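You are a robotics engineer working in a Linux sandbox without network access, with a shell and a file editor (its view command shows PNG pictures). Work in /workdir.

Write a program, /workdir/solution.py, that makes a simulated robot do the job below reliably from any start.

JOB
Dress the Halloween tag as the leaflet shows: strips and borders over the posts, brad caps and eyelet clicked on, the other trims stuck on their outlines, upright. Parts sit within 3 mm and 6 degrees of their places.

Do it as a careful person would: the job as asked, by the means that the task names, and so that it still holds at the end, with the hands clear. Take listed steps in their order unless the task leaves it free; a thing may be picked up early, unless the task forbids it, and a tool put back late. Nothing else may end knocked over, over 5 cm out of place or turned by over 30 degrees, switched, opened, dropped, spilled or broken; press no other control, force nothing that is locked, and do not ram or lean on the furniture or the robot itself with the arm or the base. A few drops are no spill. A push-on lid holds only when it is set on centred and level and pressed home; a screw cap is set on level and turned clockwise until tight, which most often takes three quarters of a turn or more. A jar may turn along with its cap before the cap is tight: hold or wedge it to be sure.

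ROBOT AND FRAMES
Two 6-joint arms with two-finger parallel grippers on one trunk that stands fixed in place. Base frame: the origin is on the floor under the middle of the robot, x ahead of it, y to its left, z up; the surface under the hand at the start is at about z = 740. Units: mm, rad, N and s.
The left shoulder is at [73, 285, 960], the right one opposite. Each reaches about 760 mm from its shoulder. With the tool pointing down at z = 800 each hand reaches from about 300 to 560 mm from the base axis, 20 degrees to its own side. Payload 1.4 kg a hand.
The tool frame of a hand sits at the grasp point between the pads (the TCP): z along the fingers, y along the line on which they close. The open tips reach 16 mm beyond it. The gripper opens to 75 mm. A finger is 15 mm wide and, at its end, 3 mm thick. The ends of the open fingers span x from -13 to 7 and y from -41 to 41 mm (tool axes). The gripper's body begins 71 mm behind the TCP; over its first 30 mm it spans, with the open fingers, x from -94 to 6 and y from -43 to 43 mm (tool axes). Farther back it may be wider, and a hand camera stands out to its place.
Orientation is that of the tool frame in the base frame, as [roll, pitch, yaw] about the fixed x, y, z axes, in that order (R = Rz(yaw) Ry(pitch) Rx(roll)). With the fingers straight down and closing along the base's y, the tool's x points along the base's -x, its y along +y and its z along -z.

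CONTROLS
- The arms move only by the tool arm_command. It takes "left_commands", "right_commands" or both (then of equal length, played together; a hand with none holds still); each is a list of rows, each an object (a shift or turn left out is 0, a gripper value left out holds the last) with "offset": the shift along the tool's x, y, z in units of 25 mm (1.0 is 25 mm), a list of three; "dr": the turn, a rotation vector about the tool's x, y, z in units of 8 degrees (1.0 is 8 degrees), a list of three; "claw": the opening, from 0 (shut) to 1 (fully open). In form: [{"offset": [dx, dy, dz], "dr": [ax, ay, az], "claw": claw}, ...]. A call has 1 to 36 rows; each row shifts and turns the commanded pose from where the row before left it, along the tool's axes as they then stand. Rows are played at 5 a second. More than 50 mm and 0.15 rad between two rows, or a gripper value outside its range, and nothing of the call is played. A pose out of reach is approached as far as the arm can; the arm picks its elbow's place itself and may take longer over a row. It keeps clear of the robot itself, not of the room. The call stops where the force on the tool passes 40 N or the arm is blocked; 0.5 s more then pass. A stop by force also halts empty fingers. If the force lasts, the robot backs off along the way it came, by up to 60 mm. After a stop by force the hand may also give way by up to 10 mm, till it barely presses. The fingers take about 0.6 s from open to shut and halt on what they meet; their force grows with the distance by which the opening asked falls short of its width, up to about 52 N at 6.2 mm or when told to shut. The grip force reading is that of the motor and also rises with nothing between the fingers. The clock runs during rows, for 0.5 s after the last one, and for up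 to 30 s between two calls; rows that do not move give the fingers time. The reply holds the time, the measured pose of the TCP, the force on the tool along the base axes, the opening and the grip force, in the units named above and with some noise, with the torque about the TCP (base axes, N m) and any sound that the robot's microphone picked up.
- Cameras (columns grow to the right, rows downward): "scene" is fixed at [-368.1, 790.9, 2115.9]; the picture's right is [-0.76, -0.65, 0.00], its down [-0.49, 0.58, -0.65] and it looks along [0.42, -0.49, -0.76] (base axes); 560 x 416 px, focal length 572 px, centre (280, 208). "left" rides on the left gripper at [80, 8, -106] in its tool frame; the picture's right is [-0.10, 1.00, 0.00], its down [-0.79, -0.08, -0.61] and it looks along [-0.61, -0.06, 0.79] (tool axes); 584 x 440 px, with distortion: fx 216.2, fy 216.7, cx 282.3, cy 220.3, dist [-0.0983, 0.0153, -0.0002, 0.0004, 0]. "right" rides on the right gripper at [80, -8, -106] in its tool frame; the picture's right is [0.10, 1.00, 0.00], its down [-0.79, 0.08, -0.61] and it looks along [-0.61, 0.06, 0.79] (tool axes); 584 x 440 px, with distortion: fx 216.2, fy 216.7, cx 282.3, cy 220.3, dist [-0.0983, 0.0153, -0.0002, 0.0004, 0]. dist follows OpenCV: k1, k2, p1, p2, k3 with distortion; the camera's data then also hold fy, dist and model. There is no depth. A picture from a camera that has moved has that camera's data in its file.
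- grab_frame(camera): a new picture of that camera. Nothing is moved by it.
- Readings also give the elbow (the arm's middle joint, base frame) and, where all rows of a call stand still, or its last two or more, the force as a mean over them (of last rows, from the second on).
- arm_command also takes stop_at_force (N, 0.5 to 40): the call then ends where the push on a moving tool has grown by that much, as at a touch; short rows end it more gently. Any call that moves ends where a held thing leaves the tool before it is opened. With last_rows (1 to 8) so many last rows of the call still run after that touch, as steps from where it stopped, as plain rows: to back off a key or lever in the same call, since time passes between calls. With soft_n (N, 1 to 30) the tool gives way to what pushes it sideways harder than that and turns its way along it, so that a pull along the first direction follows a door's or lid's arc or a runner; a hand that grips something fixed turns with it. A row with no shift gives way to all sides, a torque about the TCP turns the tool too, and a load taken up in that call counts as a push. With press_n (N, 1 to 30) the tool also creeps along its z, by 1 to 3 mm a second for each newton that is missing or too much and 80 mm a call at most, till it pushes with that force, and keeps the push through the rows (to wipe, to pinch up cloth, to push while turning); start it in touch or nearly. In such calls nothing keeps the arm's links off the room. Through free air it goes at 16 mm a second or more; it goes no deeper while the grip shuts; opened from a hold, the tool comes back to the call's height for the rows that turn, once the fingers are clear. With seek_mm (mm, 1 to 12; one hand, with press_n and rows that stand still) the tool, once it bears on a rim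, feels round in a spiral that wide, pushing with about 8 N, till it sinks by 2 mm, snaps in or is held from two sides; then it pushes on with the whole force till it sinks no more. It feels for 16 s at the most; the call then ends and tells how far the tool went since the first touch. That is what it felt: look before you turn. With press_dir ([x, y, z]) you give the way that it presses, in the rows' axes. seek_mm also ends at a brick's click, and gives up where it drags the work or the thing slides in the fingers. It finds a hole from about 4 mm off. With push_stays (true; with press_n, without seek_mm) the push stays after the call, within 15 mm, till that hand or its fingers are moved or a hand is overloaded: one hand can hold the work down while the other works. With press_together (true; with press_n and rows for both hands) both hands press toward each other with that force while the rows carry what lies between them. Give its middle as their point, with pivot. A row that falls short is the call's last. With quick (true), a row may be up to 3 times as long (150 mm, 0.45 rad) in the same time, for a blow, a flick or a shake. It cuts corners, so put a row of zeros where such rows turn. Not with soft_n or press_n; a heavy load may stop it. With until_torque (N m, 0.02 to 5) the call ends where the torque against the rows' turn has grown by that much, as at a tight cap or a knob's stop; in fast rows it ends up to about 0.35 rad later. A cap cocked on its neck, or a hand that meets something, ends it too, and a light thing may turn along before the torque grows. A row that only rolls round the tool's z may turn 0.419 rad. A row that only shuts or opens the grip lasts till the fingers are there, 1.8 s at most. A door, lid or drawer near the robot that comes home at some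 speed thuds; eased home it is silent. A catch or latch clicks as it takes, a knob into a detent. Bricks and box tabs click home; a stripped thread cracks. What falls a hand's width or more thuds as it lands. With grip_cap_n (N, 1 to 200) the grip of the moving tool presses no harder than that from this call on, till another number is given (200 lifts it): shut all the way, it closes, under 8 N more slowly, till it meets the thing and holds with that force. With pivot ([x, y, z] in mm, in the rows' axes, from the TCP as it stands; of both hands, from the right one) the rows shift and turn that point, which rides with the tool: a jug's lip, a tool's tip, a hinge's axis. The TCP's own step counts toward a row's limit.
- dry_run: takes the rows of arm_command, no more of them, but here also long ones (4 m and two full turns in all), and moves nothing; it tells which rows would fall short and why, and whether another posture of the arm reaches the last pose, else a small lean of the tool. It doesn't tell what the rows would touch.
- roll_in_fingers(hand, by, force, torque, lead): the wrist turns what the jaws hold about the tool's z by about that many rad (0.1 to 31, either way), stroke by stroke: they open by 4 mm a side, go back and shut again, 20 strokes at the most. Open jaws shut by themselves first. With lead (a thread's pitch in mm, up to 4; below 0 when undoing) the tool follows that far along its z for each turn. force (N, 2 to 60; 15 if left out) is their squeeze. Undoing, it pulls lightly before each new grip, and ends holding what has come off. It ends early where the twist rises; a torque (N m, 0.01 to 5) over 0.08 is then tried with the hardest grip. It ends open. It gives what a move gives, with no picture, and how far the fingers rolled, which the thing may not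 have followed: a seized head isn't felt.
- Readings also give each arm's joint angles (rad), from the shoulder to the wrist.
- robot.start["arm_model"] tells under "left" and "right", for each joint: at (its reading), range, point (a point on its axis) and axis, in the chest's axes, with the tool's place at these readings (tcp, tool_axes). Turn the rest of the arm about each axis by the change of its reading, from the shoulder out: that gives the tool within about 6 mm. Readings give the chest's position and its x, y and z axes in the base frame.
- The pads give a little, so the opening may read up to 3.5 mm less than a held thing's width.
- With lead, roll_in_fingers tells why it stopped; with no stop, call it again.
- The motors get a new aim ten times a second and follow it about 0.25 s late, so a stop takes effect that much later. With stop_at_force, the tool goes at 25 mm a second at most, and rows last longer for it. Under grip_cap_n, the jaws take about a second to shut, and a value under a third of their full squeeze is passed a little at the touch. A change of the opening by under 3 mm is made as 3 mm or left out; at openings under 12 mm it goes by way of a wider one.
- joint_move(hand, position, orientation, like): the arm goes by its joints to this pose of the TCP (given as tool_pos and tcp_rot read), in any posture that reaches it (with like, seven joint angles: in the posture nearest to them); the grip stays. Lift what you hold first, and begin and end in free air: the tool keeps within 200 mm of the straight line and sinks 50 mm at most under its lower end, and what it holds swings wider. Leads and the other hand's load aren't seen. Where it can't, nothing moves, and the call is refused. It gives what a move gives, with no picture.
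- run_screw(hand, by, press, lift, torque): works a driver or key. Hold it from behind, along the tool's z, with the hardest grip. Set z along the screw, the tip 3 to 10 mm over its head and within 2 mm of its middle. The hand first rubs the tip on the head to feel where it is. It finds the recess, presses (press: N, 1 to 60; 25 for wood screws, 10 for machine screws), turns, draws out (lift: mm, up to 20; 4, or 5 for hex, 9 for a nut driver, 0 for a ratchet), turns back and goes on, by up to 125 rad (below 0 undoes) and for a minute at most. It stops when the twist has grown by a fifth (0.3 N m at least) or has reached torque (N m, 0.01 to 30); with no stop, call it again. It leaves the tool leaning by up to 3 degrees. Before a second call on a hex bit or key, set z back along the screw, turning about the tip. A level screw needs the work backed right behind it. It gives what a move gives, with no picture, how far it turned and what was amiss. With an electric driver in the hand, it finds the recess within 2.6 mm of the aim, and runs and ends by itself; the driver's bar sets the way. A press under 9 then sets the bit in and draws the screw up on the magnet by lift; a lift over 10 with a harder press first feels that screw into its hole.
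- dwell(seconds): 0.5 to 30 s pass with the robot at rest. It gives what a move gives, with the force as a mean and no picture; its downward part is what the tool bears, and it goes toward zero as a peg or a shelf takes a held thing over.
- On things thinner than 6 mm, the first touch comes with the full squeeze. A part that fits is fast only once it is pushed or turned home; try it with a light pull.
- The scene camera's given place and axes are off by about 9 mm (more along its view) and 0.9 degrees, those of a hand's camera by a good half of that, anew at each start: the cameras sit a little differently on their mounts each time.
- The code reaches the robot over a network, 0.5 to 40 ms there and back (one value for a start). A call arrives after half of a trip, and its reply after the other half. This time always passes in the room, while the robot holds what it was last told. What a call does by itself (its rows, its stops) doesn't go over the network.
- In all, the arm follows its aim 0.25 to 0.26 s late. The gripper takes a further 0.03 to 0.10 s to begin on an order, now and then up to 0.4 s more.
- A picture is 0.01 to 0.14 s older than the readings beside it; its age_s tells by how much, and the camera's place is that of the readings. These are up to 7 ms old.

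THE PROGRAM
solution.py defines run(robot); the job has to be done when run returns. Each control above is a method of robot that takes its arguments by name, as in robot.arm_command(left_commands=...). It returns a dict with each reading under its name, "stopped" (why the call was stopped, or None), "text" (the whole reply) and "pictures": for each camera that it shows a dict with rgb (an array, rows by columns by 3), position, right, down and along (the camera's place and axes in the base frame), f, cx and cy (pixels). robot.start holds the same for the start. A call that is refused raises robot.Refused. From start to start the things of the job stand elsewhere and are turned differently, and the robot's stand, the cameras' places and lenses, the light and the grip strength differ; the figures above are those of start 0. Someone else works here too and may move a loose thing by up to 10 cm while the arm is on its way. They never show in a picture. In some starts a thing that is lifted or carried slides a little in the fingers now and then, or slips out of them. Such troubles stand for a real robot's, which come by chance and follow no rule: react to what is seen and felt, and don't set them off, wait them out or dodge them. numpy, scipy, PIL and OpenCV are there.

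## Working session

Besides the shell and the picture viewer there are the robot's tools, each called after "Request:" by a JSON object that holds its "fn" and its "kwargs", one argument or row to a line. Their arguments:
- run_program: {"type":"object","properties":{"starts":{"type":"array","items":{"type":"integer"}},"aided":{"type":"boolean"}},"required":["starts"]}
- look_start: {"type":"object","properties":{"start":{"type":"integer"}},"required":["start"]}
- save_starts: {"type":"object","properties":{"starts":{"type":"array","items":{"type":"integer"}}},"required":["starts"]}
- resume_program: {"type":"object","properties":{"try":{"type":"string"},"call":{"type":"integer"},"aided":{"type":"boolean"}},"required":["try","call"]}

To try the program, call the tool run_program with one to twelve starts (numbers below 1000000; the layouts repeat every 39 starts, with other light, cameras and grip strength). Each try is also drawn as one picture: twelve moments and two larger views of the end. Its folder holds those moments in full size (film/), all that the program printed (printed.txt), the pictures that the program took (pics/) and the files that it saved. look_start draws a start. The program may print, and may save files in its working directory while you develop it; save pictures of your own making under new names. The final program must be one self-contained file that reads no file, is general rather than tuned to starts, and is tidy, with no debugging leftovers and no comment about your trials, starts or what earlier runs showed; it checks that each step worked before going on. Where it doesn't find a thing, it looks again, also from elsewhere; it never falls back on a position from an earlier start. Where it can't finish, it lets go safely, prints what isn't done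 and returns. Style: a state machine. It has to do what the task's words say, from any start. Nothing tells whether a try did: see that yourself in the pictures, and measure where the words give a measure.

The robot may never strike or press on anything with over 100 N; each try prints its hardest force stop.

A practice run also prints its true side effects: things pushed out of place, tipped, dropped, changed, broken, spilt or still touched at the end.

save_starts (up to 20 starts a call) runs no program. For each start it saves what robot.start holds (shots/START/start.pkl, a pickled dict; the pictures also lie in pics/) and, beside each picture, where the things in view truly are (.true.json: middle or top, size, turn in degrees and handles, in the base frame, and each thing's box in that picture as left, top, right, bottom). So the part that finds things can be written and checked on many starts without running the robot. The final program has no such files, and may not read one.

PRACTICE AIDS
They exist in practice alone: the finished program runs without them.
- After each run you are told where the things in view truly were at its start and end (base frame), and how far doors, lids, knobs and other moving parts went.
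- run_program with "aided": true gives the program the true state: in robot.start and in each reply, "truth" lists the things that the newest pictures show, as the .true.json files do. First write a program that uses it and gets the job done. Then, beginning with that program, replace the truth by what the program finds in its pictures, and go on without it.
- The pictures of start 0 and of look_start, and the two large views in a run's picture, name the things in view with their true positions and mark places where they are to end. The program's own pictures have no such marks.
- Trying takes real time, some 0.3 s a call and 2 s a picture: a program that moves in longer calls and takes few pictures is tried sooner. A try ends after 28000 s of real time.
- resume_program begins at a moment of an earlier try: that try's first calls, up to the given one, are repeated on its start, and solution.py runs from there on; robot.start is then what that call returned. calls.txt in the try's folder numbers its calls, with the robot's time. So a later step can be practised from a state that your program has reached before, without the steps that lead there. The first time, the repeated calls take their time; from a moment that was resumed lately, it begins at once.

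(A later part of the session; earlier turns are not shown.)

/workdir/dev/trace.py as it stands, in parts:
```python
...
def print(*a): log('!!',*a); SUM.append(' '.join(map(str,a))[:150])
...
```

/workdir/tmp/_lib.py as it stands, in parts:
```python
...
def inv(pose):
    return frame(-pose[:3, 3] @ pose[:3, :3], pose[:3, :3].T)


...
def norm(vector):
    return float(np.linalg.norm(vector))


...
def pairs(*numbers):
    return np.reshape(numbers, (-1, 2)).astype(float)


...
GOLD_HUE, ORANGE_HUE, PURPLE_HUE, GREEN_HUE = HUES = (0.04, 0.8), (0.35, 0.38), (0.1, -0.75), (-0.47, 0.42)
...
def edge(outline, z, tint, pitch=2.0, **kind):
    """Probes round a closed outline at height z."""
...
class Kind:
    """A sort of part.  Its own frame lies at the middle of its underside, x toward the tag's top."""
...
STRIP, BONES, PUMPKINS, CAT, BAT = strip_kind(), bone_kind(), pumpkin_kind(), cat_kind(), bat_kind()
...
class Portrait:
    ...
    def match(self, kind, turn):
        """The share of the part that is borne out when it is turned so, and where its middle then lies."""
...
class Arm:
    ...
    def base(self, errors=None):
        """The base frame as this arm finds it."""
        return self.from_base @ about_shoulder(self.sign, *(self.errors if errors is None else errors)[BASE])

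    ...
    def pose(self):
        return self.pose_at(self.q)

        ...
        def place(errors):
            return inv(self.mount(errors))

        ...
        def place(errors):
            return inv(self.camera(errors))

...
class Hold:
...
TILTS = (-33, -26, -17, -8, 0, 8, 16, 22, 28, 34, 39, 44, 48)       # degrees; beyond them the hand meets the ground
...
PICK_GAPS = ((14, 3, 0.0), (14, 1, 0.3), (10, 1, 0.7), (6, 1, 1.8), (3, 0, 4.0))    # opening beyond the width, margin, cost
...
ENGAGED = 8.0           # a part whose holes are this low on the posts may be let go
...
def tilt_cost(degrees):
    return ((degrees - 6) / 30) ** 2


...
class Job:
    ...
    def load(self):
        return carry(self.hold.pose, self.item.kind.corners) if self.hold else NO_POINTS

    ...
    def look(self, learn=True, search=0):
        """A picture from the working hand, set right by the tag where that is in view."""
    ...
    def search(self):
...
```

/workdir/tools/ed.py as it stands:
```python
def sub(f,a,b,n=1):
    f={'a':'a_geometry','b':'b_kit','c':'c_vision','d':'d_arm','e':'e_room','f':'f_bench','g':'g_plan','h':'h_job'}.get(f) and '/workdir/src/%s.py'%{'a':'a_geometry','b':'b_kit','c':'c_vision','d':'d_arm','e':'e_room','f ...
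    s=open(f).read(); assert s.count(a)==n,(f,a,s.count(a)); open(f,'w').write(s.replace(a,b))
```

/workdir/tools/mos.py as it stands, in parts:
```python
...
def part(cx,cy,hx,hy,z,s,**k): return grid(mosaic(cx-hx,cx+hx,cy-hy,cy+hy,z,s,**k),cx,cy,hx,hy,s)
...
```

```bash
cd /workdir; sed -n 190,243p runs/037_start3/trace.txt | cut -c1-170; for s in 399 393 410; do echo == $s; awk '/APPROACH cat/{p=1} /APPROACH bat/{p=0} p' runs/040_start$s/trace.txt | grep -E "^\[.*(APPROACH|LAY|RELEASE|PRESS)|steer|fault|!!" | cut -c1-130; done
```

```text
[223 t324 r452 c33] SEAT goal [ 76. -50.   6.] 30/48/0 open 23
     steer 4: [2.3 3.9] -> [1.2 1.7]
   look #229 r tag=0.86/231 d[ 0.4 -0.4  0.4] tool [ 69.3 -53.1  32.6] 30/48/0
     fit brad cap 0.88/0.86/14 moved [-0.   0.1  0. ] -> [ 75.6 -49.3  15.8] lean 0.2 yaw 29.8
     fit brad cap 0.88/0.87/14 moved [ 0.8  0.8 -0.3] -> [ 76.4 -48.6  15.5] lean 0.4 yaw 29.8
     hold False [ 7.5  0.  16.7] anchors [ 75.7 -49.4  15.8] gap 14.6 TRUE-est [-4.7 -2.6  1.2] yaw 100 tilt 1
     steer 2: [0.7 2.5] -> [0.6 0.7]
   look #233 r tag=0.84/215 d[-0.3  0.3  0.2] tool [ 70.7 -52.5  26.5] 30/49/0
     fit brad cap 0.94/0.93/15 moved [-0.   0.  -0.1] -> [ 77.  -48.4   9.9] lean 0.6 yaw 29.7
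     hold True [ 7.6  0.  16.8] anchors [ 77.  -48.4   9.9] gap 14.6 TRUE-est [-5.  -2.6  1.1] yaw 100 tilt 2
   look #235 r tag=0.82/212 d[-0.3  0.9  0.9] tool [ 70.4 -53.5  25.5] 30/48/0
     fit brad cap 0.94/0.93/15 moved [ 0. -0.  0.] -> [ 76.5 -48.8   9.6] lean 0.1 yaw 29.7
     hold True [ 7.5 -0.  16.8] anchors [ 76.5 -48.8   9.6] gap 14.6 TRUE-est [-5.5 -2.1  1.4] yaw 100 tilt 2
     steer 4: [1.  2.3] -> [1.5 2.7]
   look #242 r tag=0.86/251 d[-0.4 -0.5 -0.9] tool [ 69.6 -52.8  32.5] 30/48/0
     fit brad cap 0.88/0.86/14 moved [-0.1  0.1  0. ] -> [ 76.1 -49.   15.7] lean 0.5 yaw 29.8
     fit brad cap 0.81/0.79/13 moved [ 0.2  0.6 -0. ] -> [ 76.4 -48.5  15.7] lean 0.4 yaw 29.8
     hold False [ 7.5 -0.  16.8] anchors [ 76.1 -49.2  15.7] gap 14.6 TRUE-est [-5.1 -1.9  1.3] yaw 100 tilt 2
     steer 5: [0.9 2.4] -> [0.6 0.4]
   look #249 r tag=0.82/208 d[-0.   0.6  1. ] tool [ 69.3 -53.2  25.6] 30/48/0
     fit brad cap 0.94/0.93/15 moved [-0.  0.  0.] -> [ 75.7 -48.9   9.8] lean 0.3 yaw 29.8
     hold True [ 7.5  0.  16.8] anchors [ 75.7 -48.9   9.8] gap 14.6 TRUE-est [-4.7 -2.1  1.2] yaw 100 tilt 2
   look #251 r tag=0.78/207 d[0.4 0.9 1.7] tool [ 66.8 -55.   24.9] 30/47/0
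     fit brad cap 1.00/1.00/16 moved [ 0.  -0.1 -0. ] -> [ 73.5 -50.6   9.6] lean 0.4 yaw 29.8
     hold True [ 7.5 -0.1 16.8] anchors [ 73.5 -50.6   9.6] gap 14.6 TRUE-est [-4.5 -1.4  1.4] yaw 100 tilt 1
     steer 2: [0.5 3.1] -> [0.6 1.1]
   look #256 r tag=0.84/226 d[-0.9  1.6  0.6] tool [ 68.8 -52.   30. ] 30/48/0
     fit brad cap 0.81/0.77/13 moved [-0.1  0.2 -0. ] -> [ 75.1 -48.2  13.1] lean 0.0 yaw 30.1
     fit brad cap 0.83/0.86/15 moved [-0.4  0.5 -0.3] -> [ 74.8 -47.9  12.9] lean 1.4 yaw 30.1
     hold True [ 7.8  0.5 16.9] anchors [ 74.8 -47.9  12.9] gap 14.6 TRUE-est [-4.9 -2.3  2.1] yaw 100 tilt 1
     steer 3: [2.9 0.4] -> [0.4 0.8]
   look #261 r tag=0.84/222 d[-0.9  0.5 -0.7] tool [ 71.2 -52.5  27.2] 30/49/0
     fit brad cap 0.89/0.91/16 moved [ 0.1 -0.1  0.1] -> [ 76.7 -47.8   9.7] lean 0.2 yaw 30.0
     hold True [ 7.7  0.4 16.9] anchors [ 76.7 -47.8   9.7] gap 14.6 TRUE-est [-4.7 -2.2  1.3] yaw 101 tilt 3
   look #263 r tag=0.84/217 d[ 0.3 -0.3  0.1] tool [ 69.5 -52.1  26.3] 30/49/0
     fit brad cap 0.88/0.89/15 moved [ 0.1 -0.1  0.1] -> [ 76.2 -48.2   9.6] lean 0.2 yaw 29.8
     hold True [ 7.6  0.3 16.8] anchors [ 76.2 -48.2   9.6] gap 14.6 TRUE-est [-5.2 -2.8  1.4] yaw 100 tilt 3
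     steer 0: [0.8 1.2] -> [0.8 1.2]
   look #266 r tag=0.85/230 d[-1.3  0.8 -0.9] tool [ 67.1 -54.6  28.1] 30/48/0
     fit brad cap 0.82/0.89/14 moved [-0.   0.1  0. ] -> [ 73.3 -50.4  11.2] lean 0.7 yaw 29.8
     fit brad cap 0.88/0.94/15 moved [0.5 0.2 0.1] -> [ 73.9 -50.2  11.3] lean 1.8 yaw 29.8
     hold True [ 7.2  0.3 17.2] anchors [ 73.9 -50.2  11.3] gap 14.6 TRUE-est [-5.7 -2.7  1.7] yaw 100 tilt 2
     steer 5: [1. 2.] -> [0.4 0.3]
   look #273 r tag=0.86/227 d[ 1.  -0.7  0.7] tool [ 68.3 -54.5  27.4] 30/47/0
     fit brad cap 0.82/0.65/14 moved [-0.  0.  0.] -> [ 75.9 -51.2  11.2] lean 0.6 yaw 29.8
     fit brad cap 0.82/0.66/14 moved [-0.1 -0.1  0.1] -> [ 75.8 -51.3  11.2] lean 1.2 yaw 29.8
     hold False [ 7.2  0.3 17.2] anchors [ 75.9 -51.3  11.1] gap 14.6 TRUE-est [-4.9 -2.7  1.9] yaw 100 tilt 1
   look #275 r tag=None tool [ 66.4 -53.9  25.7] 30/47/0
     fit brad cap 0.81/0.85/13 moved [ 0.  -0.1 -0. ] -> [ 73.  -50.    8.7] lean 0.6 yaw 29.8
     fit brad cap 0.88/0.92/14 moved [ 0.1 -0.2  0.1] -> [ 73.  -50.1   8.8] lean 3.0 yaw 29.8
     hold False [ 7.2  0.3 17.2] anchors [ 72.9 -49.9   8.7] gap 14.6 TRUE-est [-2.9 -5.1  2.3] yaw 100 tilt 1
[275 t373 r558 c34] CLICK 
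   call 278 [] stopped in row 10 (right hand): the arm was blocked (hand on something outside); the commanded pose is now the measured one
!! Setback in click: stopped in row 10 (right hand): the arm was blocked (hand on something outside); the commanded pose is now the measured one
== 399
[37 t48 r65 c6] APPROACH cat picture left at [-40.  230.   19.3] 90/0/0 gap 68 cost 14.6 to NONE [-140.  150.   -5.]
     steer 0: [1.7 0.8] -> [1.7 0.8]
     steer 4: [0.8 1.1] -> [0.5 0.9]
     steer 0: [1.  0.7] -> [1.  0.7]
[56 t80 r109 c7] LAY goal [-140.   150.    -4.7] 45/-1/-1 open 70
     steer 0: [0.8 0.7] -> [0.8 0.7]
[58 t84 r115 c7] RELEASE 
[62 t88 r121 c8] APPROACH cat picture right at [-144.   146.    12.3] 45/44/0 gap 68 cost 11.3 to GLUE [33.  0.  0.]
     steer 0: [0.5 1.4] -> [0.5 1.4]
     steer 4: [0.8 0.8] -> [0.2 0.7]
     steer 0: [1.  0.3] -> [1.  0.3]
[84 t126 r168 c9] LAY goal [33.  0.  0.] 90/45/0 open 62
     steer 0: [1.3 1.4] -> [1.3 1.4]
     steer 0: [0.3 0.2] -> [0.3 0.2]
     steer 8: [1.  1.5] -> [1.4 1.4]
[95 t137 r188 c9] RELEASE 
     fault cat picture 0.82 TRUE-est [-0.2 -0.9 -0.2] yaw -90 tilt 0
     steer 0: [0.4 0. ] -> [0.4 0. ]
     steer 0: [0.7 0. ] -> [0.7 0. ]
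[105 t147 r208 c10] LAY goal [33.  0.  0.] 90/45/0 open 62
     steer 1: [2.4 5. ] -> [1.4 1.4]
     steer 0: [0.9 1.1] -> [0.9 1.1]
     steer 8: [0.8 1.3] -> [0.3 2.4]
[117 t158 r230 c10] RELEASE 
     fault cat picture 0.62 TRUE-est [ 0.2 -0.3 -0.4] yaw -90 tilt 0
     steer 4: [0.4 2.2] -> [0.4 2. ]
     steer 4: [1.1 1. ] -> [0.2 0.8]
[135 t176 r262 c11] LAY goal [33.  0.  0.] 91/45/0 open 62
     steer 2: [1.8 2.5] -> [1.7 2. ]
     steer 0: [0.8 0.2] -> [0.8 0.2]
     steer 8: [0.6 1.2] -> [1.2 0.5]
[148 t188 r281 c11] RELEASE 
     fault cat picture 0.66 TRUE-est [ 0.1 -0.5  0.7] yaw -90 tilt 0
     steer 0: [0.4 0.2] -> [0.4 0.2]
     steer 0: [0.4 0.2] -> [0.4 0.2]
[158 t198 r303 c12] LAY goal [33.  0.  0.] 91/45/0 open 62
     steer 0: [1.6 1.7] -> [1.6 1.7]
     steer 0: [0.4 0.2] -> [0.4 0.2]
     steer 5: [1.1 0.9] -> [0.3 0.4]
[166 t205 r317 c12] RELEASE 
     fault cat picture 0.4 TRUE-est [-0.8 -0.2 -0.4] yaw -90 tilt 0
[169 t209 r348 c12] PRESS 
     fault cat picture 0.46 TRUE-est [-0.9 -0.  -0.4] yaw -90 tilt 0
     steer 0: [1.4 0.8] -> [1.4 0.8]
     fault cat picture 0.67 TRUE-est [-1.7 -0.  -0.4] yaw -90 tilt 0
== 393
[34 t44 r62 c6] APPROACH cat picture left at [-40.  229.   20.2] 90/-8/0 gap 68 cost 7.8 to GLUE [33.  0.  0.]
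     steer 1: [3. 1.] -> [1.  2.2]
     steer 1: [1.5 1.3] -> [0.8 0.3]
     steer 0: [0.3 0.6] -> [0.3 0.6]
[51 t73 r101 c7] LAY goal [33.  0.  0.] 90/-8/0 open 62
     steer 4: [3.2 1.2] -> [0.6 1.3]
     steer 0: [0.7 1.2] -> [0.7 1.2]
     steer 8: [1.5 1.7] -> [0.7 1.5]
[66 t87 r126 c7] RELEASE 
     fault cat picture 1.09 TRUE-est [-0.5 -0.1 -0.5] yaw -90 tilt 0
     steer 1: [1.  5.5] -> [0.5 0.2]
     steer 0: [1.  0.7] -> [1.  0.7]
[77 t98 r145 c8] LAY goal [33.  0.  0.] 90/-8/0 open 62
     steer 2: [4.1 6.9] -> [1.7 2.4]
     steer 4: [0.8 1.3] -> [1.4 1.7]
     steer 8: [1.2 1.1] -> [0.6 2.4]
[94 t114 r170 c8] RELEASE 
     fault cat picture 0.39 TRUE-est [-0.1  0.3 -0.6] yaw -90 tilt 0
[97 t117 r174 c8] PRESS 
     fault cat picture 0.38 TRUE-est [-0.1  0.2 -0.6] yaw -90 tilt 0
     steer 0: [0.2 1.1] -> [0.2 1.1]
     fault cat picture 0.39 TRUE-est [-0.2  0.3 -0.6] yaw -90 tilt 0
== 410
[37 t46 r69 c6] APPROACH cat picture left at [-40.  230.   19.3] 90/0/0 gap 68 cost 6.2 to GLUE [33.  0.  0.]
     steer 0: [1.2 0.3] -> [1.2 0.3]
     steer 4: [0.4 0.8] -> [0.5 0.6]
     steer 3: [1.3 1. ] -> [0.3 0.2]
[59 t80 r116 c8] LAY goal [33.  0.  0.] 90/0/0 open 62
     steer 3: [3. 3.] -> [0.7 0.7]
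     steer 0: [0.9 0.4] -> [0.9 0.4]
     steer 2: [1.3 0.7] -> [0.3 0.2]
[67 t88 r128 c8] RELEASE 
     fault cat picture 0.5 TRUE-est [-0.3  0.5 -0.5] yaw -90 tilt 0
     steer 3: [0.3 1. ] -> [0.8 0.6]
     steer 0: [1.6 0.4] -> [1.6 0.4]
[80 t100 r154 c8] LAY goal [33.  0.  0.] 90/-1/-2 open 62
     steer 0: [1.1 0.6] -> [1.1 0.6]
     steer 1: [2.6 1. ] -> [0.8 0.2]
     steer 0: [0.4 0.4] -> [0.4 0.4]
[84 t104 r161 c8] RELEASE 
     fault cat picture 0.08 TRUE-est [ 0.1 -0.1 -0.5] yaw -90 tilt 0
[87 t107 r167 c8] PRESS 
     fault cat picture 0.12 TRUE-est [ 0.  -0.1 -0.6] yaw -90 tilt 0
     steer 0: [0.2 1.3] -> [0.2 1.3]
     fault cat picture 0.15 TRUE-est [0.1 0.1 0.4] yaw -90 tilt 0
```

```bash
cd /workdir; cat tools/m3.py; python tools/m3.py 037_start3 223 245 | cut -c1-200
```

```text
from lib import *
np.set_printoptions(precision=1,suppress=True,linewidth=220,floatmode='fixed',sign=' ')
M=pickle.load(open(glob.glob('/workdir/runs/%s/moves.pkl'%sys.argv[1])[0],'rb'))
for m in M:
    if int(sys.argv[2])<=m['n']+1<=int(sys.argv[3]):
        sign=-1 if m['side']=='left' else 1; P=lambda q:carry(links(sign,q)[0],(0,0,TIP))
        print(m['n']+1,m['state'][:4],len(m['aims']),'q',np.round(m['q1']*100).astype(int),'aim-q0',(m['aims'][-1]-m['q0'])*1e3,'moved',(m['q1']-m['q0'])*1e3,'tip',P(m['q1'])-P(m['q0']),'F',m['force'])
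224 seat 4 q [ 62 131  69  31 163  -5] aim-q0 [  7.7   7.6  20.5 -49.3 -18.1 -10.0] moved [  4.6   5.8  18.4 -41.4 -12.9  -7.5] tip [-0.6  5.9 -4.9] F [-2.5, -3.5, 0.7]
225 seat 2 q [ 62 131  68  32 163  -5] aim-q0 [  0.2  -9.7 -11.2  -3.2   1.2  -0.8] moved [ -0.9  -0.9 -17.3   5.1   4.2   1.4] tip [ 3.5  0.9  6.8] F [-2.7, -2.2, 0.4]
226 seat 2 q [ 62 132  67  32 163  -4] aim-q0 [ 3.0  3.3 11.7 -3.0 -4.9  3.7] moved [ 0.7  3.5 -2.4  0.4 -1.7  3.8] tip [-0.6  0.7 -1.4] F [1.2, 1.3, 0.3]
227 seat 2 q [ 62 132  67  32 163  -4] aim-q0 [ 1.2 -2.7  8.0  3.2 -1.5 -2.2] moved [-1.5 -1.1 -4.8  6.8 -1.0 -1.0] tip [ 0.5 -0.7  1.6] F [1.6, 1.3, -0.8]
228 seat 2 q [ 62 132  67  33 162  -4] aim-q0 [ 3.5  4.3 12.3 -5.3 -4.4  1.9] moved [ 1.7  3.1 -3.3  4.4 -5.0 -0.3] tip [-1.7  1.4 -1.4] F [0.7, 0.1, 0.6]
230 seat 2 q [ 62 132  67  32 162  -4] aim-q0 [ -1.4   6.5  11.7 -11.1  -1.8  -0.6] moved [-3.3  5.5 -6.2  1.4 -3.5 -1.6] tip [ 1.2 -1.3 -1.4] F [2.1, 1.2, 0.9]
231 seat 2 q [ 63 132  67  32 163  -4] aim-q0 [ 4.0 -1.9  7.6 -3.6 -0.9  1.7] moved [ 2.9 -0.5  2.0 -0.6  1.7  0.5] tip [-1.2  1.2 -0.4] F [0.5, 1.2, -0.2]
232 seat 11 q [ 62 132  69  28 162  -4] aim-q0 [  0.2   7.6  30.4 -38.7  -0.0  -3.8] moved [ -1.1   3.8  20.6 -39.4  -0.5  -0.0] tip [ 2.1  0.7 -4.6] F [-0.1, 0.9, 0.4]
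234 seat 4 q [ 62 133  67  31 162  -4] aim-q0 [ 0.0 16.5 10.1 31.5 -1.7  0.7] moved [ -3.3  15.2 -31.9  27.8  -4.6  -0.3] tip [ 0.5 -1.5 -1.6] F [-2.9, -3.1, 3.1]
236 seat 3 q [ 62 133  65  32 162  -4] aim-q0 [  0.2 -23.8  -4.3  11.0   0.1  -0.1] moved [ -2.0   5.8 -27.1  18.3  -3.4  -1.2] tip [ 2.0  0.5  4.2] F [2.2, 0.7, -0.5]
237 seat 3 q [ 62 131  69  31 162  -5] aim-q0 [  3.3 -36.2  41.0 -16.1  -1.8  -7.3] moved [  1.8 -18.0  40.0 -14.7   0.6  -6.6] tip [-3.5 -1.4 -2.0] F [5.0, 3.9, -0.7]
238 seat 2 q [ 63 132  69  31 163  -5] aim-q0 [ 0.9 -9.3 -7.9  1.9  1.2  0.7] moved [ 0.5  1.1 -2.4 -1.8  2.2  0.5] tip [ 0.6  0.4  0.5] F [4.8, 2.9, -1.7]
239 seat 2 q [ 62 131  70  30 163  -5] aim-q0 [  1.1 -11.3  -8.0   7.5   1.1   0.1] moved [-0.2 -2.9  9.3 -5.4 -0.1 -0.2] tip [-0.5 -0.5 -1.0] F [-1.9, -1.3, -0.1]
240 seat 2 q [ 63 131  70  30 163  -5] aim-q0 [  1.6 -11.9 -11.9   7.1   1.3   0.2] moved [ 0.6 -2.3  3.9  0.4  0.5  0.3] tip [-0.7 -0.1 -0.1] F [-1.2, -1.5, -1.2]
241 seat 2 q [ 63 131  68  31 163  -5] aim-q0 [  0.6  -9.0 -11.7   0.4   0.7   0.1] moved [  0.6   1.6 -19.9   8.2   2.0   0.9] tip [ 2.4  1.8  5.7] F [3.2, 2.1, -0.6]
243 seat 2 q [ 62 132  69  31 163  -5] aim-q0 [-1.9  3.5 11.1 -7.6 -2.6  1.4] moved [-3.3  8.9 -1.9  3.1 -4.9 -2.6] tip [-0.6 -2.2 -5.7] F [-2.8, -1.4, 0.0]
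244 seat 2 q [ 62 131  69  31 163  -5] aim-q0 [  3.6 -15.3  -8.2   3.8   1.4   2.3] moved [ 0.6 -5.0 -2.2 -0.7 -0.9  0.9] tip [ 1.0  1.5  4.3] F [2.4, 2.1, -0.8]
245 seat 2 q [ 63 131  69  30 163  -5] aim-q0 [ 1.4 -2.8  5.6 -1.2  0.1  3.0] moved [ 0.3  0.7  8.0 -4.7  1.4 -0.0] tip [-0.9 -0.7 -2.9] F [0.4, 0.4, -0.3]
```

```bash
cd /workdir; sed -n 170,190p runs/037_start3/trace.txt | cut -c1-170; grep -h "hold " runs/037_start*/trace.txt | wc -l; cat > tools/h1.py <<'E'
import re,sys,glob,numpy as np
# hold errors by kind and tilt
rows=[]
for f in sorted(glob.glob('/workdir/runs/%s_*/trace.txt'%sys.argv[1])):
    st=kind=None; look=None; done=False
    for l in open(f):
        m=re.match(r'\[(\d+) .*?\] (\w+) ?(.*)',l)
        if m:
            st=m.group(2); done=False
            if st=='APPROACH': kind=m.group(3).split(' left')[0].split(' right')[0]; pick=re.search(r'\] (\S+) gap',m.group(3)).group(1)
        if 'look #' in l: look=l.split()[-1]
        if 'hold ' in l and 'TRUE' in l and st in('SEAT','LAY') and not done:
            done=True; e=np.array(re.search(r'TRUE-est \[(.*?)\]',l).group(1).split(),float); yaw,tilt,roll=map(int,look.split('/')); a=np.radians(yaw)
            rows.append((kind,tilt,f.split('/')[-2],pick,look,e[0]*np.cos(a)+e[1]*np.sin(a),-e[0]*np.sin(a)+e[1]*np.cos(a),e[2],l.split()[1]))
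for r in sorted(rows):
    if any(k in r[0] for k in sys.argv[2].split(',')) and abs(r[1])>=int(sys.argv[3]): print('%s %d %s %s %s along %.1f across %.1f z %.1f %s'%r)
E
python tools/h1.py '03[6-9]' cap,eye 25; python tools/h1.py '04*' bat,eye,ros,label 25
```

```text
[196 t285 r404 c32] APPROACH brad cap right at [ -44.  -396.3    4.7] 0/48/0 gap 30 cost 9.5 to CLICK [ 76. -50.   6.]
   look #201 r tag=None tool [ -36.6 -396.3   35. ] 0/22/0
     confirm True brad cap [ -28.6 -395.7  -13. ] lean 0 yaw 176 TRUE-est [-10.3   1.7  -0. ] yaw 69 tilt 0
[201 t294 r414 c32] GRIP 
   look #204 r tag=None tool [ -34.  -396.8   29.3] 0/48/0
     fit brad cap 1.00/1.00/28 moved [ 0.1 -0.4  0. ] -> [ -28.6 -396.1  -13. ] lean 0.2 yaw 0.0
     steer 0: [0.6 1.4] -> [0.6 1.4]
     steer 4: [0.4 1.8] -> [0.5 1. ]
   look #211 r tag=None tool [ -34.8 -396.2    5.8] 0/47/0
     fit brad cap 1.00/1.00/28 moved [ 1.3 -0.9  0.3] -> [ -27.3 -397.   -12.7] lean 0.4 yaw -0.0
     steer 4: [2.2 1. ] -> [2.  1.1]
   look #219 r tag=None tool [ -32.8 -396.9   37. ] 0/48/0
     fit brad cap 0.88/0.86/14 moved [0.2 0.2 0.3] -> [ -25.2 -396.7   20.5] lean 0.5 yaw -0.1
     fit brad cap 0.88/0.86/14 moved [0.  0.2 0.4] -> [ -25.3 -396.7   20.6] lean 1.1 yaw -0.1
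     hold False [ 7.5  0.  16.7] anchors [ -25.4 -396.9   20.2] gap 14.6 TRUE-est [-11.6   1.9  -1.2] yaw 69 tilt 1
[219 t316 r440 c33] CARRY 
   look #223 r tag=0.83/265 d[ 1.  -3.3 -2.9] tool [ 68.5 -60.5  31.4] 29/46/0
     fit brad cap 0.88/0.91/14 moved [ 0.  -0.   0.2] -> [ 74.7 -57.2  14.6] lean 1.5 yaw 29.0
     fit brad cap 0.82/0.87/14 moved [0.7 0.  0.2] -> [ 75.4 -57.2  14.6] lean 0.4 yaw 28.9
     hold False [ 7.5  0.  16.7] anchors [ 74.7 -57.2  14.4] gap 14.6 TRUE-est [-4.8 -1.9  1.6] yaw 99 tilt 1
[223 t324 r452 c33] SEAT goal [ 76. -50.   6.] 30/48/0 open 23
850
brad cap 26 037_start8 0/28/0 30/26/0 along -2.0 across 0.2 z 2.0 True
brad cap 28 037_start2 -45/28/0 -30/28/0 along -4.2 across 1.0 z -0.5 False
brad cap 28 037_start2 0/28/0 45/28/0 along -0.1 across -0.6 z -0.3 True
brad cap 28 037_start2 30/28/0 0/28/0 along -6.2 across -0.1 z 3.2 False
brad cap 28 037_start3 -15/28/0 -15/28/0 along -0.7 across -0.1 z 0.8 True
brad cap 28 037_start3 -60/28/0 -15/28/0 along -0.5 across 0.1 z 0.4 True
brad cap 28 037_start30 -15/28/0 30/28/0 along 1.2 across 1.1 z 1.3 False
brad cap 28 037_start37 60/28/0 30/28/0 along -1.2 across 1.3 z 1.5 True
brad cap 29 037_start1 -60/28/0 -30/29/1 along -1.5 across -0.0 z -0.2 True
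brad cap 29 037_start13 -60/28/0 -30/29/0 along -0.2 across 0.8 z 0.1 True
brad cap 29 037_start37 -60/28/0 -30/29/0 along -1.5 across 0.0 z 0.5 True
brad cap 34 037_start3 -45/34/0 -30/34/0 along -1.0 across 1.1 z 0.9 True
brad cap 35 037_start9 15/34/0 29/35/0 along -1.3 across -0.4 z 0.1 True
brad cap 39 037_start9 -45/39/0 -30/39/0 along 1.1 across 0.1 z -0.2 True
brad cap 45 037_start37 0/44/0 30/45/0 along 2.4 across 0.3 z -0.5 True
brad cap 48 037_start3 0/48/0 30/48/0 along -5.4 across 0.1 z 1.2 False
eyelet 50 037_start22 120/-33/0 45/50/0 along 0.2 across 1.1 z -0.7 False
bat 25 040_start393 0/22/0 0/25/1 along -2.7 across 0.2 z 0.9 True
bat 28 040_start393 0/22/0 1/28/1 along -0.3 across 0.5 z 0.0 True
bat 35 040_start399 0/34/0 0/35/0 along -2.0 across 1.1 z 0.6 True
bat 41 040_start406 0/39/0 0/41/0 along -2.9 across 0.4 z 0.2 True
bat 43 040_start406 0/39/0 0/43/1 along -1.6 across -0.6 z 0.0 True
bat 47 040_start399 0/44/0 0/47/-1 along -0.9 across -0.2 z 0.3 True
bat 47 040_start399 0/44/0 0/47/-2 along -2.9 across 0.4 z 0.1 True
eyelet 45 040_start390 -90/-33/0 30/45/1 along 0.5 across -1.3 z -0.5 True
poison label 27 040_start399 90/28/0 91/27/0 along 2.0 across 0.4 z -1.4 True
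poison label 27 040_start420 90/28/0 92/27/-4 along -1.9 across 0.7 z 1.1 True
poison label 27 040_start420 90/28/0 92/27/-4 along -0.2 across 0.3 z -0.2 True
poison label 28 040_start420 90/28/0 91/28/-1 along -4.8 across -0.1 z 2.3 True
```

```bash
cd /workdir; cat runs/040_start399/printed.txt | cut -c1-300 | tail -20; cat > tmp/e1.py <<'E'
from ed import sub
sub('b','''[(0, y, 0, 20) for y in (0, 18, -18, 31, -31)], PURPLE_HUE, tips=-1.0,
                anchors''','''grips, PURPLE_HUE, tips=-1.0, anchors''')
sub('b','''    return Kind("bone border",''','''    grips = [(0, y, 0, 20) for y in (0, 18, -18, 27, -27)] + [(0, y, 0, 15) for y in (51, -51)]
    return Kind("bone border",''')
sub('b','''[(0, y, 0, 29) for y in (9, -29)], ORANGE_HUE, tips=-1.0,
                anchors''','''grips, ORANGE_HUE, tips=-1.0, anchors''')
sub('b','''    return Kind("pumpkin border",''','''    grips = [(0, y, 0, 29) for y in (9, -29)] + [(-1.3, y, 0, 16) for y in (51, -51)]
    return Kind("pumpkin border",''')
sub('g','''    middle, holds = np.mean(kind.wall), []
    rolls = (0, 4, -4, 7, -7, 10, -10, 13, -13, 16, -16) if kind.tips < 0 else (0,)
    for (x, y, heading, width), flip, tilt, roll, lift in itertools.product(kind.grips, (-90, 90), TILTS, rolls, (0, 1.7)):
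        spot, cost''','''    """Holds of a flat part.  A rolled hand reaches farther, but its upper finger must go deep or it slips over the edge."""
    middle, holds = np.mean(kind.wall), []
    rolls = [(0, 0), (0, 1.7)] + [(side * roll, lift) for side in (1, -1) for roll, lift in ROLLS] * (kind.tips < 0)
    for (x, y, heading, width), flip, tilt, (roll, lift) in itertools.product(kind.grips, (-90, 90), TILTS, rolls):
        spot, cost''')
sub('g','''            holds.append(Hold(inv(tool), width, cost + 2 * tilt_cost(tilt) + abs(roll) / 5 + math.hypot(x, y) / 25))''',
'''            cost += 2 * tilt_cost(tilt) + abs(roll) * (0.35 + 0.1 * lift) + math.hypot(x, y) / 25
            holds.append(Hold(inv(tool), width, cost))''')
sub('g','''PAD = pairs(''','''ROLLS = [(4, 0), *itertools.product((7, 10, 13, 16, 19), (-1.5, 0))]    # degrees, and mm that the fingertips stay higher
PAD = pairs(''')
sub('g','''hold.width, PICK_GAPS, 0.8)''','''hold.width, PICK_GAPS, 0.8 if self.kind.tips > 0 else 0.0)''')
sub('g','''            rise, room = ENGAGED - 1.5 - place.pose[2, 3], room + 0.6''','''            rise, room = ENGAGED - 1.5 - place.pose[2, 3], room - 0.3''')
sub('g','''if owner is kind]''','''if kind in (owner, PUMPKINS if owner is BONES else None)]''')
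E
PYTHONPATH=tools python tmp/e1.py; cd tools; python g1.py "[9,3,16,12,1,0]" v | grep -E "^(bone|pump|stri|[0-9])" | cut -c1-190
```

```text
TIMEOUT
The bat is not right; taking it again.
calls 371 sim 464 real 1101 cpu 20 tries [2, 2, 2, 1, 0, 0, 0, 0]
stri r c3.4 0/16/0>0/16/0 q3 1.06 0.94 gaps 14 11 costs 1.5 0.7 0.9 mid in tool [ 4.   0.  13.4] end [-12.  -50.    1.5] lean 0 t 0.1
stri l c3.8 0/22/0>0/22/0 q3 1.18 1.03 gaps 14 11 costs 2.0 0.7 0.8 mid in tool [ 4.5  0.  13.6] end [-12.   50.    1.5] lean 0 t 0.1
bone l c12.2 -90/44/7>-90/44/13 q3 1.08 0.70 gaps 14 7 costs 6.3 1.2 4.4 mid in tool [-9.79  0.15 23.83] end [76.    0.    7.58] lean 6 t 11.6
pump l c13.4 -90/8/13>-90/8/7 q3 0.66 1.44 gaps 14 11 costs 7.6 2.8 2.6 mid in tool [-48.71   1.67  18.65] end [-100.      0.      7.73] lean 6 t 2.9
9 [540. -15.] t 18/11.6 bone l c12.2 -90/44/7>-90/44/13 | pump l c13.4 -90/8/13>-90/8/7 | cat  l c14.2 -90/48/0>-90/48/0 | via(-20,-180,0) pois r c11.5 0/28/0>0/28/0 | via(-20,-180,0) veno r
stri l c4.2 0/22/0>0/22/0 q3 0.88 1.25 gaps 14 11 costs 2.0 1.1 0.7 mid in tool [ 4.5  0.  13.6] end [-12.  -50.    1.5] lean 0 t 0.1
stri l c2.7 0/8/0>0/8/0 q3 1.01 1.04 gaps 14 11 costs 1.1 0.6 0.7 mid in tool [ 3.   0.  13.2] end [-12.   50.    1.5] lean 0 t 0.0
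bone l c7.0 90/0/-7>90/0/-13 q3 1.01 0.80 gaps 14 7 costs 2.2 0.9 3.6 mid in tool [-1.   -0.15  9.59] end [76.    0.    7.63] lean 6 t 1.0
pump l c13.1 -90/8/13>-90/8/7 q3 0.70 1.62 gaps 14 11 costs 7.6 2.5 2.7 mid in tool [52.3   1.67  4.46] end [-100.      0.      7.73] lean 6 t 2.4
3 [540. 135.] t 6/2.4 pump l c13.1 -90/8/13>-90/8/7 | via(-100,-100,0) pois r c10.7 0/39/0>45/39/0 | via(-100,-100,0) veno r c9.5 0/34/0>45/34/0 | via(-146,-128,92) eyel l c12.3 -3/0/0>-150/
stri r c3.2 0/16/0>0/16/0 q3 1.20 1.15 gaps 14 11 costs 1.5 0.7 0.7 mid in tool [ 4.   0.  13.4] end [-12.  -50.    1.5] lean 0 t 0.0
stri l c4.6 0/28/0>0/28/0 q3 1.17 0.96 gaps 14 11 costs 2.6 0.8 0.9 mid in tool [ 5.   0.  13.4] end [-12.   50.    1.5] lean 0 t 0.1
bone l c15.6 -90/48/10>-90/48/16 q3 1.23 0.72 gaps 14 7 costs 9.9 1.2 4.2 mid in tool [-13.84   0.3   31.72] end [76.    0.    7.44] lean 6 t 12.6
pump l c14.0 -90/16/13>-90/16/7 q3 0.65 1.38 gaps 14 11 costs 8.0 3.0 2.6 mid in tool [-46.43   1.67  26.05] end [-100.     0.     7.7] lean 6 t 3.3
16 [540. -65.] t 21/12.6 bone l c15.6 -90/48/10>-90/48/16 | pump l c14.0 -90/16/13>-90/16/7 | via(-147,73,90) brad l c19.4 -45/48/0>60/-33/0 | via(-150,70,0) brad r c10.9 60/44/0>135/-37/0 |
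stri l c5.2 0/28/0>0/28/0 q3 0.80 1.23 gaps 14 11 costs 2.6 1.6 0.8 mid in tool [ 5.   0.  13.4] end [-12.  -50.    1.5] lean 0 t 0.2
stri l c3.2 0/16/0>0/16/0 q3 1.24 1.21 gaps 14 11 costs 1.5 0.7 0.7 mid in tool [ 4.   0.  13.4] end [-12.   50.    1.5] lean 0 t 0.0
bone l c8.2 90/-8/-7>90/-8/-13 q3 1.04 0.72 gaps 14 7 costs 2.6 0.9 4.4 mid in tool [-2.33 -0.15 10.2 ] end [76.    0.    7.62] lean 6 t 1.6
pump l c13.2 -90/0/13>-90/0/7 q3 0.68 1.68 gaps 14 11 costs 7.5 2.7 2.7 mid in tool [-51.     1.67  10.94] end [-100.     0.     7.7] lean 6 t 2.6
12 [540.  85.] t 8/2.6 pump l c13.2 -90/0/13>-90/0/7 | FAIL:brad cap | cat  l c9.4 90/-17/0>90/-17/0 | via(-30,-130,0) pois r c11.7 0/34/0>45/34/0 | via(-30,-130,0) veno r c10.9 0/28/0>45/28
stri r c2.8 0/8/0>0/8/0 q3 1.18 1.07 gaps 14 11 costs 1.1 0.7 0.7 mid in tool [ 3.   0.  13.2] end [-12.  -50.    1.5] lean 0 t 0.0
stri l c3.1 0/8/0>0/8/0 q3 1.08 0.91 gaps 14 11 costs 1.1 0.7 1.0 mid in tool [ 3.   0.  13.2] end [-12.   50.    1.5] lean 0 t 0.0
bone l c7.8 -90/34/7>-90/34/10 q3 1.52 0.89 gaps 14 7 costs 4.1 1.1 2.4 mid in tool [ 3.32  0.15 11.  ] end [76.    0.    6.82] lean 3 t 1.5
pump l c5.4 -90/8/7>-90/8/7 q3 0.90 1.49 gaps 14 11 costs 2.5 1.2 1.3 mid in tool [-7.66  0.22 11.12] end [-100.      0.      7.28] lean 0 t 0.1
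1 [490. -15.] t 4/1.6 cat  l c9.5 -90/28/0>-90/28/0 | via(-153,-68,92) eyel l c12.7 -45/8/0>-30/8/0 | eyel r c10.5 -30/-33/0>45/47/0
stri r c2.7 0/0/0>0/0/0 q3 1.62 1.52 gaps 14 11 costs 1.0 0.7 0.7 mid in tool [ 0.   0.  12.6] end [-12.  -50.    1.5] lean 0 t 0.0
stri l c2.7 0/0/0>0/0/0 q3 1.53 1.40 gaps 14 11 costs 1.0 0.7 0.7 mid in tool [ 0.   0.  12.6] end [-12.   50.    1.5] lean 0 t 0.0
bone l c3.6 -90/16/0>-90/16/0 q3 1.87 0.97 gaps 14 11 costs 1.4 1.0 0.9 mid in tool [ 3.  -0.  13.4] end [76.   0.   4.5] lean 0 t 0.1
pump l c3.2 -90/0/0>-90/0/0 q3 1.42 1.60 gaps 14 11 costs 1.3 0.9 0.7 mid in tool [-9.  -0.  12.4] end [-100.     0.     4.5] lean 0 t 0.0
0 [390. -15.] t 1/0.4 via(-113,-98,92) eyel r c13.0 12/0/0>150/0/0 | eyel r c10.4 -30/-33/0>45/47/0
```

```bash
cd /workdir/tools; cat > g2.py <<'E'
exec(open('/workdir/tools/g1.py').read().split("if __name__")[0])
for n in range(39):
    out=[]
    for t in LAY[n]:
        if any(k in t['name'] for k in('cap','eye','ros')):
            c=np.array(t['centre']); r=min(norm(c[:2]-(60,s*300)) for s in(1,-1)); p=c-ORG[n]
            if r>600 or p[0]>135 or c[0]<300 or (t['tilt'] not in(0,1,180,179) and 'cap' in t['name']): out.append('%s tag(%d,%d,%d) base(%d,%d) r%d tilt%d'%(t['name'][-6:],*p,*c[:2],r,t['tilt']))
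    if out: print(n,' | '.join(out))
E
python g2.py; ls /workdir/shots/12/pics /workdir/shots/23/pics
```

```text
0 ad cap tag(-106,-207,1) base(284,-222) r237 tilt0 | ad cap tag(-103,-149,1) base(287,-164) r264 tilt0 | eyelet tag(-134,-299,4) base(256,-314) r196 tilt92
1 ad cap tag(-203,-299,-7) base(287,-314) r227 tilt0
2 ad cap tag(-208,70,-7) base(282,155) r265 tilt0 | ad cap tag(-199,-18,-7) base(291,67) r328 tilt180 | ad cap tag(155,-371,-7) base(645,-286) r585 tilt0
5 ad cap tag(-201,-197,-7) base(289,-112) r296 tilt0
6 ad cap tag(-208,-191,-7) base(232,-156) r224 tilt0 | eyelet tag(-148,-397,-4) base(292,-362) r240 tilt92
7 ad cap tag(138,-352,-7) base(628,-367) r571 tilt0
8 ad cap tag(-204,-234,-7) base(286,-199) r247 tilt0
10 ad cap tag(-205,-214,-7) base(235,-279) r176 tilt180 | ad cap tag(-191,48,-7) base(249,-17) r340 tilt0
11 ad cap tag(-159,64,1) base(281,49) r334 tilt0 | ad cap tag(-162,125,1) base(278,110) r289 tilt0 | ad cap tag(-167,-106,1) base(273,-121) r278 tilt0 | eyelet tag(-211,-65,-4) base(229,-80) r277 tilt92
12 ad cap tag(219,-238,-7) base(759,-153) r714 tilt0
13 eyelet tag(-203,-271,-4) base(287,-186) r254 tilt92
14 ad cap tag(-210,-44,-7) base(280,-9) r364 tilt0
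15 ad cap tag(-94,-225,1) base(296,-190) r260 tilt0 | ad cap tag(-162,27,1) base(228,62) r291 tilt0 | ad cap tag(-150,-138,1) base(240,-103) r266 tilt0 | eyelet tag(-192,-141,-4) base(198,-106) r238 tilt92
16 ad cap tag(124,-137,1) base(664,-202) r611 tilt0
17 ad cap tag(-131,-267,1) base(259,-182) r231 tilt0 | ad cap tag(-212,-171,-7) base(178,-86) r244 tilt0 | ad cap tag(-108,-391,-7) base(282,-306) r222 tilt0 | eyelet tag(-92,-189,4) base(298,-104) r308 tilt92
18 ad cap tag(-147,-81,1) base(243,4) r348 tilt0 | ad cap tag(-173,-140,1) base(217,-55) r290 tilt0 | ad cap tag(-141,-5,1) base(249,80) r290 tilt0 | eyelet tag(-126,-391,-4) base(264,-306) r204 tilt92
19 ad cap tag(-173,66,1) base(217,51) r294 tilt0 | ad cap tag(-173,-175,1) base(217,-190) r191 tilt0 | ad cap tag(-136,-101,1) base(254,-116) r267 tilt0 | eyelet tag(138,-281,4) base(528,-296) r468 tilt92
21 ad cap tag(-170,-390,-7) base(270,-455) r261 tilt0 | eyelet tag(140,-280,4) base(580,-345) r521 tilt98
22 ad cap tag(-189,-252,-4) base(251,-267) r193 tilt35 | ad cap tag(-144,4,1) base(296,-11) r373 tilt0
23 ad cap tag(-210,-46,-7) base(230,-11) r335 tilt0 | ad cap tag(-208,98,-7) base(232,133) r239 tilt0 | ad cap tag(239,-249,-7) base(679,-214) r624 tilt0
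24 ad cap tag(142,-137,1) base(632,-102) r605 tilt0 | ad cap tag(-207,85,-7) base(283,120) r286 tilt0 | ad cap tag(193,-271,-7) base(683,-236) r626 tilt0 | eyelet tag(-211,25,-4) base(279,60) r324 tilt92
25 ad cap tag(126,-107,1) base(666,-122) r631 tilt0 | ad cap tag(133,-289,1) base(673,-304) r613 tilt0
26 ad cap tag(-169,-289,1) base(271,-304) r211 tilt0 | ad cap tag(-150,-102,1) base(290,-117) r293 tilt0
27 ad cap tag(-209,173,-7) base(231,158) r222 tilt0 | ad cap tag(-206,38,-7) base(234,23) r327 tilt0 | eyelet tag(169,-260,-4) base(609,-275) r549 tilt92
28 ad cap tag(-178,66,1) base(262,51) r320 tilt0 | ad cap tag(-144,-107,1) base(296,-122) r295 tilt0 | ad cap tag(-166,-388,-7) base(274,-403) r237 tilt0
29 ad cap tag(-209,108,-7) base(281,93) r302 tilt0
31 eyelet tag(-211,-142,-4) base(279,-107) r291 tilt92
32 ad cap tag(220,-298,-7) base(610,-313) r550 tilt0 | ad cap tag(172,-273,-7) base(562,-288) r502 tilt0 | ad cap tag(-120,-232,1) base(270,-247) r216 tilt0
33 ad cap tag(-152,-70,1) base(238,-85) r279 tilt0 | ad cap tag(-108,-362,-7) base(282,-377) r234 tilt0 | eyelet tag(-169,-352,-4) base(221,-367) r174 tilt92
34 eyelet tag(165,-287,-4) base(605,-252) r547 tilt92
35 ad cap tag(-199,-178,-7) base(291,-143) r279 tilt180 | eyelet tag(-211,-105,-4) base(279,-70) r317 tilt92
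36 ad cap tag(-181,-354,-7) base(259,-219) r214 tilt180 | ad cap tag(-207,50,-7) base(233,185) r207 tilt0
37 ad cap tag(-208,-11,-7) base(282,-26) r352 tilt0 | ad cap tag(-210,-63,-7) base(280,-78) r312 tilt0 | ad cap tag(211,-311,-7) base(701,-326) r641 tilt0
38 ad cap tag(-194,-142,-7) base(246,-57) r306 tilt0 | ad cap tag(-150,-170,1) base(290,-85) r314 tilt0 | ad cap tag(140,-296,1) base(580,-211) r527 tilt0 | ad cap tag(-153,-254,1) base(287,-169) r262 tilt0 | eyelet tag(-163,21,4) base(277,106) r291 tilt92
/workdir/shots/12/pics:
000_left.json
000_left.png
000_left.true.json
000_right.json
000_right.png
000_right.true.json
000_scene.json
000_scene.png
000_scene.true.json

/workdir/shots/23/pics:
000_left.json
000_left.png
000_left.true.json
000_right.json
000_right.png
000_right.true.json
000_scene.json
000_scene.png
000_scene.true.json
```

```bash
cd /workdir; python -c "
import cv2,numpy as np
a=[cv2.resize(cv2.imread(f'shots/{n}/pics/000_scene.png')[100:330,150:470],None,fx=2.4,fy=2.4,interpolation=cv2.INTER_CUBIC) for n in (12,23)]
b=[cv2.resize(cv2.imread(f'shots/{n}/pics/000_right.png')[0:330,60:520],(768,552),interpolation=cv2.INTER_CUBIC) for n in (12,23)]
cv2.imwrite('tmp/a.png',np.vstack([np.hstack(a),np.hstack(b)]))"; python - <<'E'
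import json
for n in (12,23):
    for t in json.load(open(f'/workdir/shots/{n}/pics/000_scene.true.json')):
        if not isinstance(t,dict): print(t); continue
        if any(k in t.get('name','') for k in ('leaf','board','cloth')) or t.get('centre',[0])[0]>670: print(n,t)
E
```

```text
time_s
things
time_s
things
```

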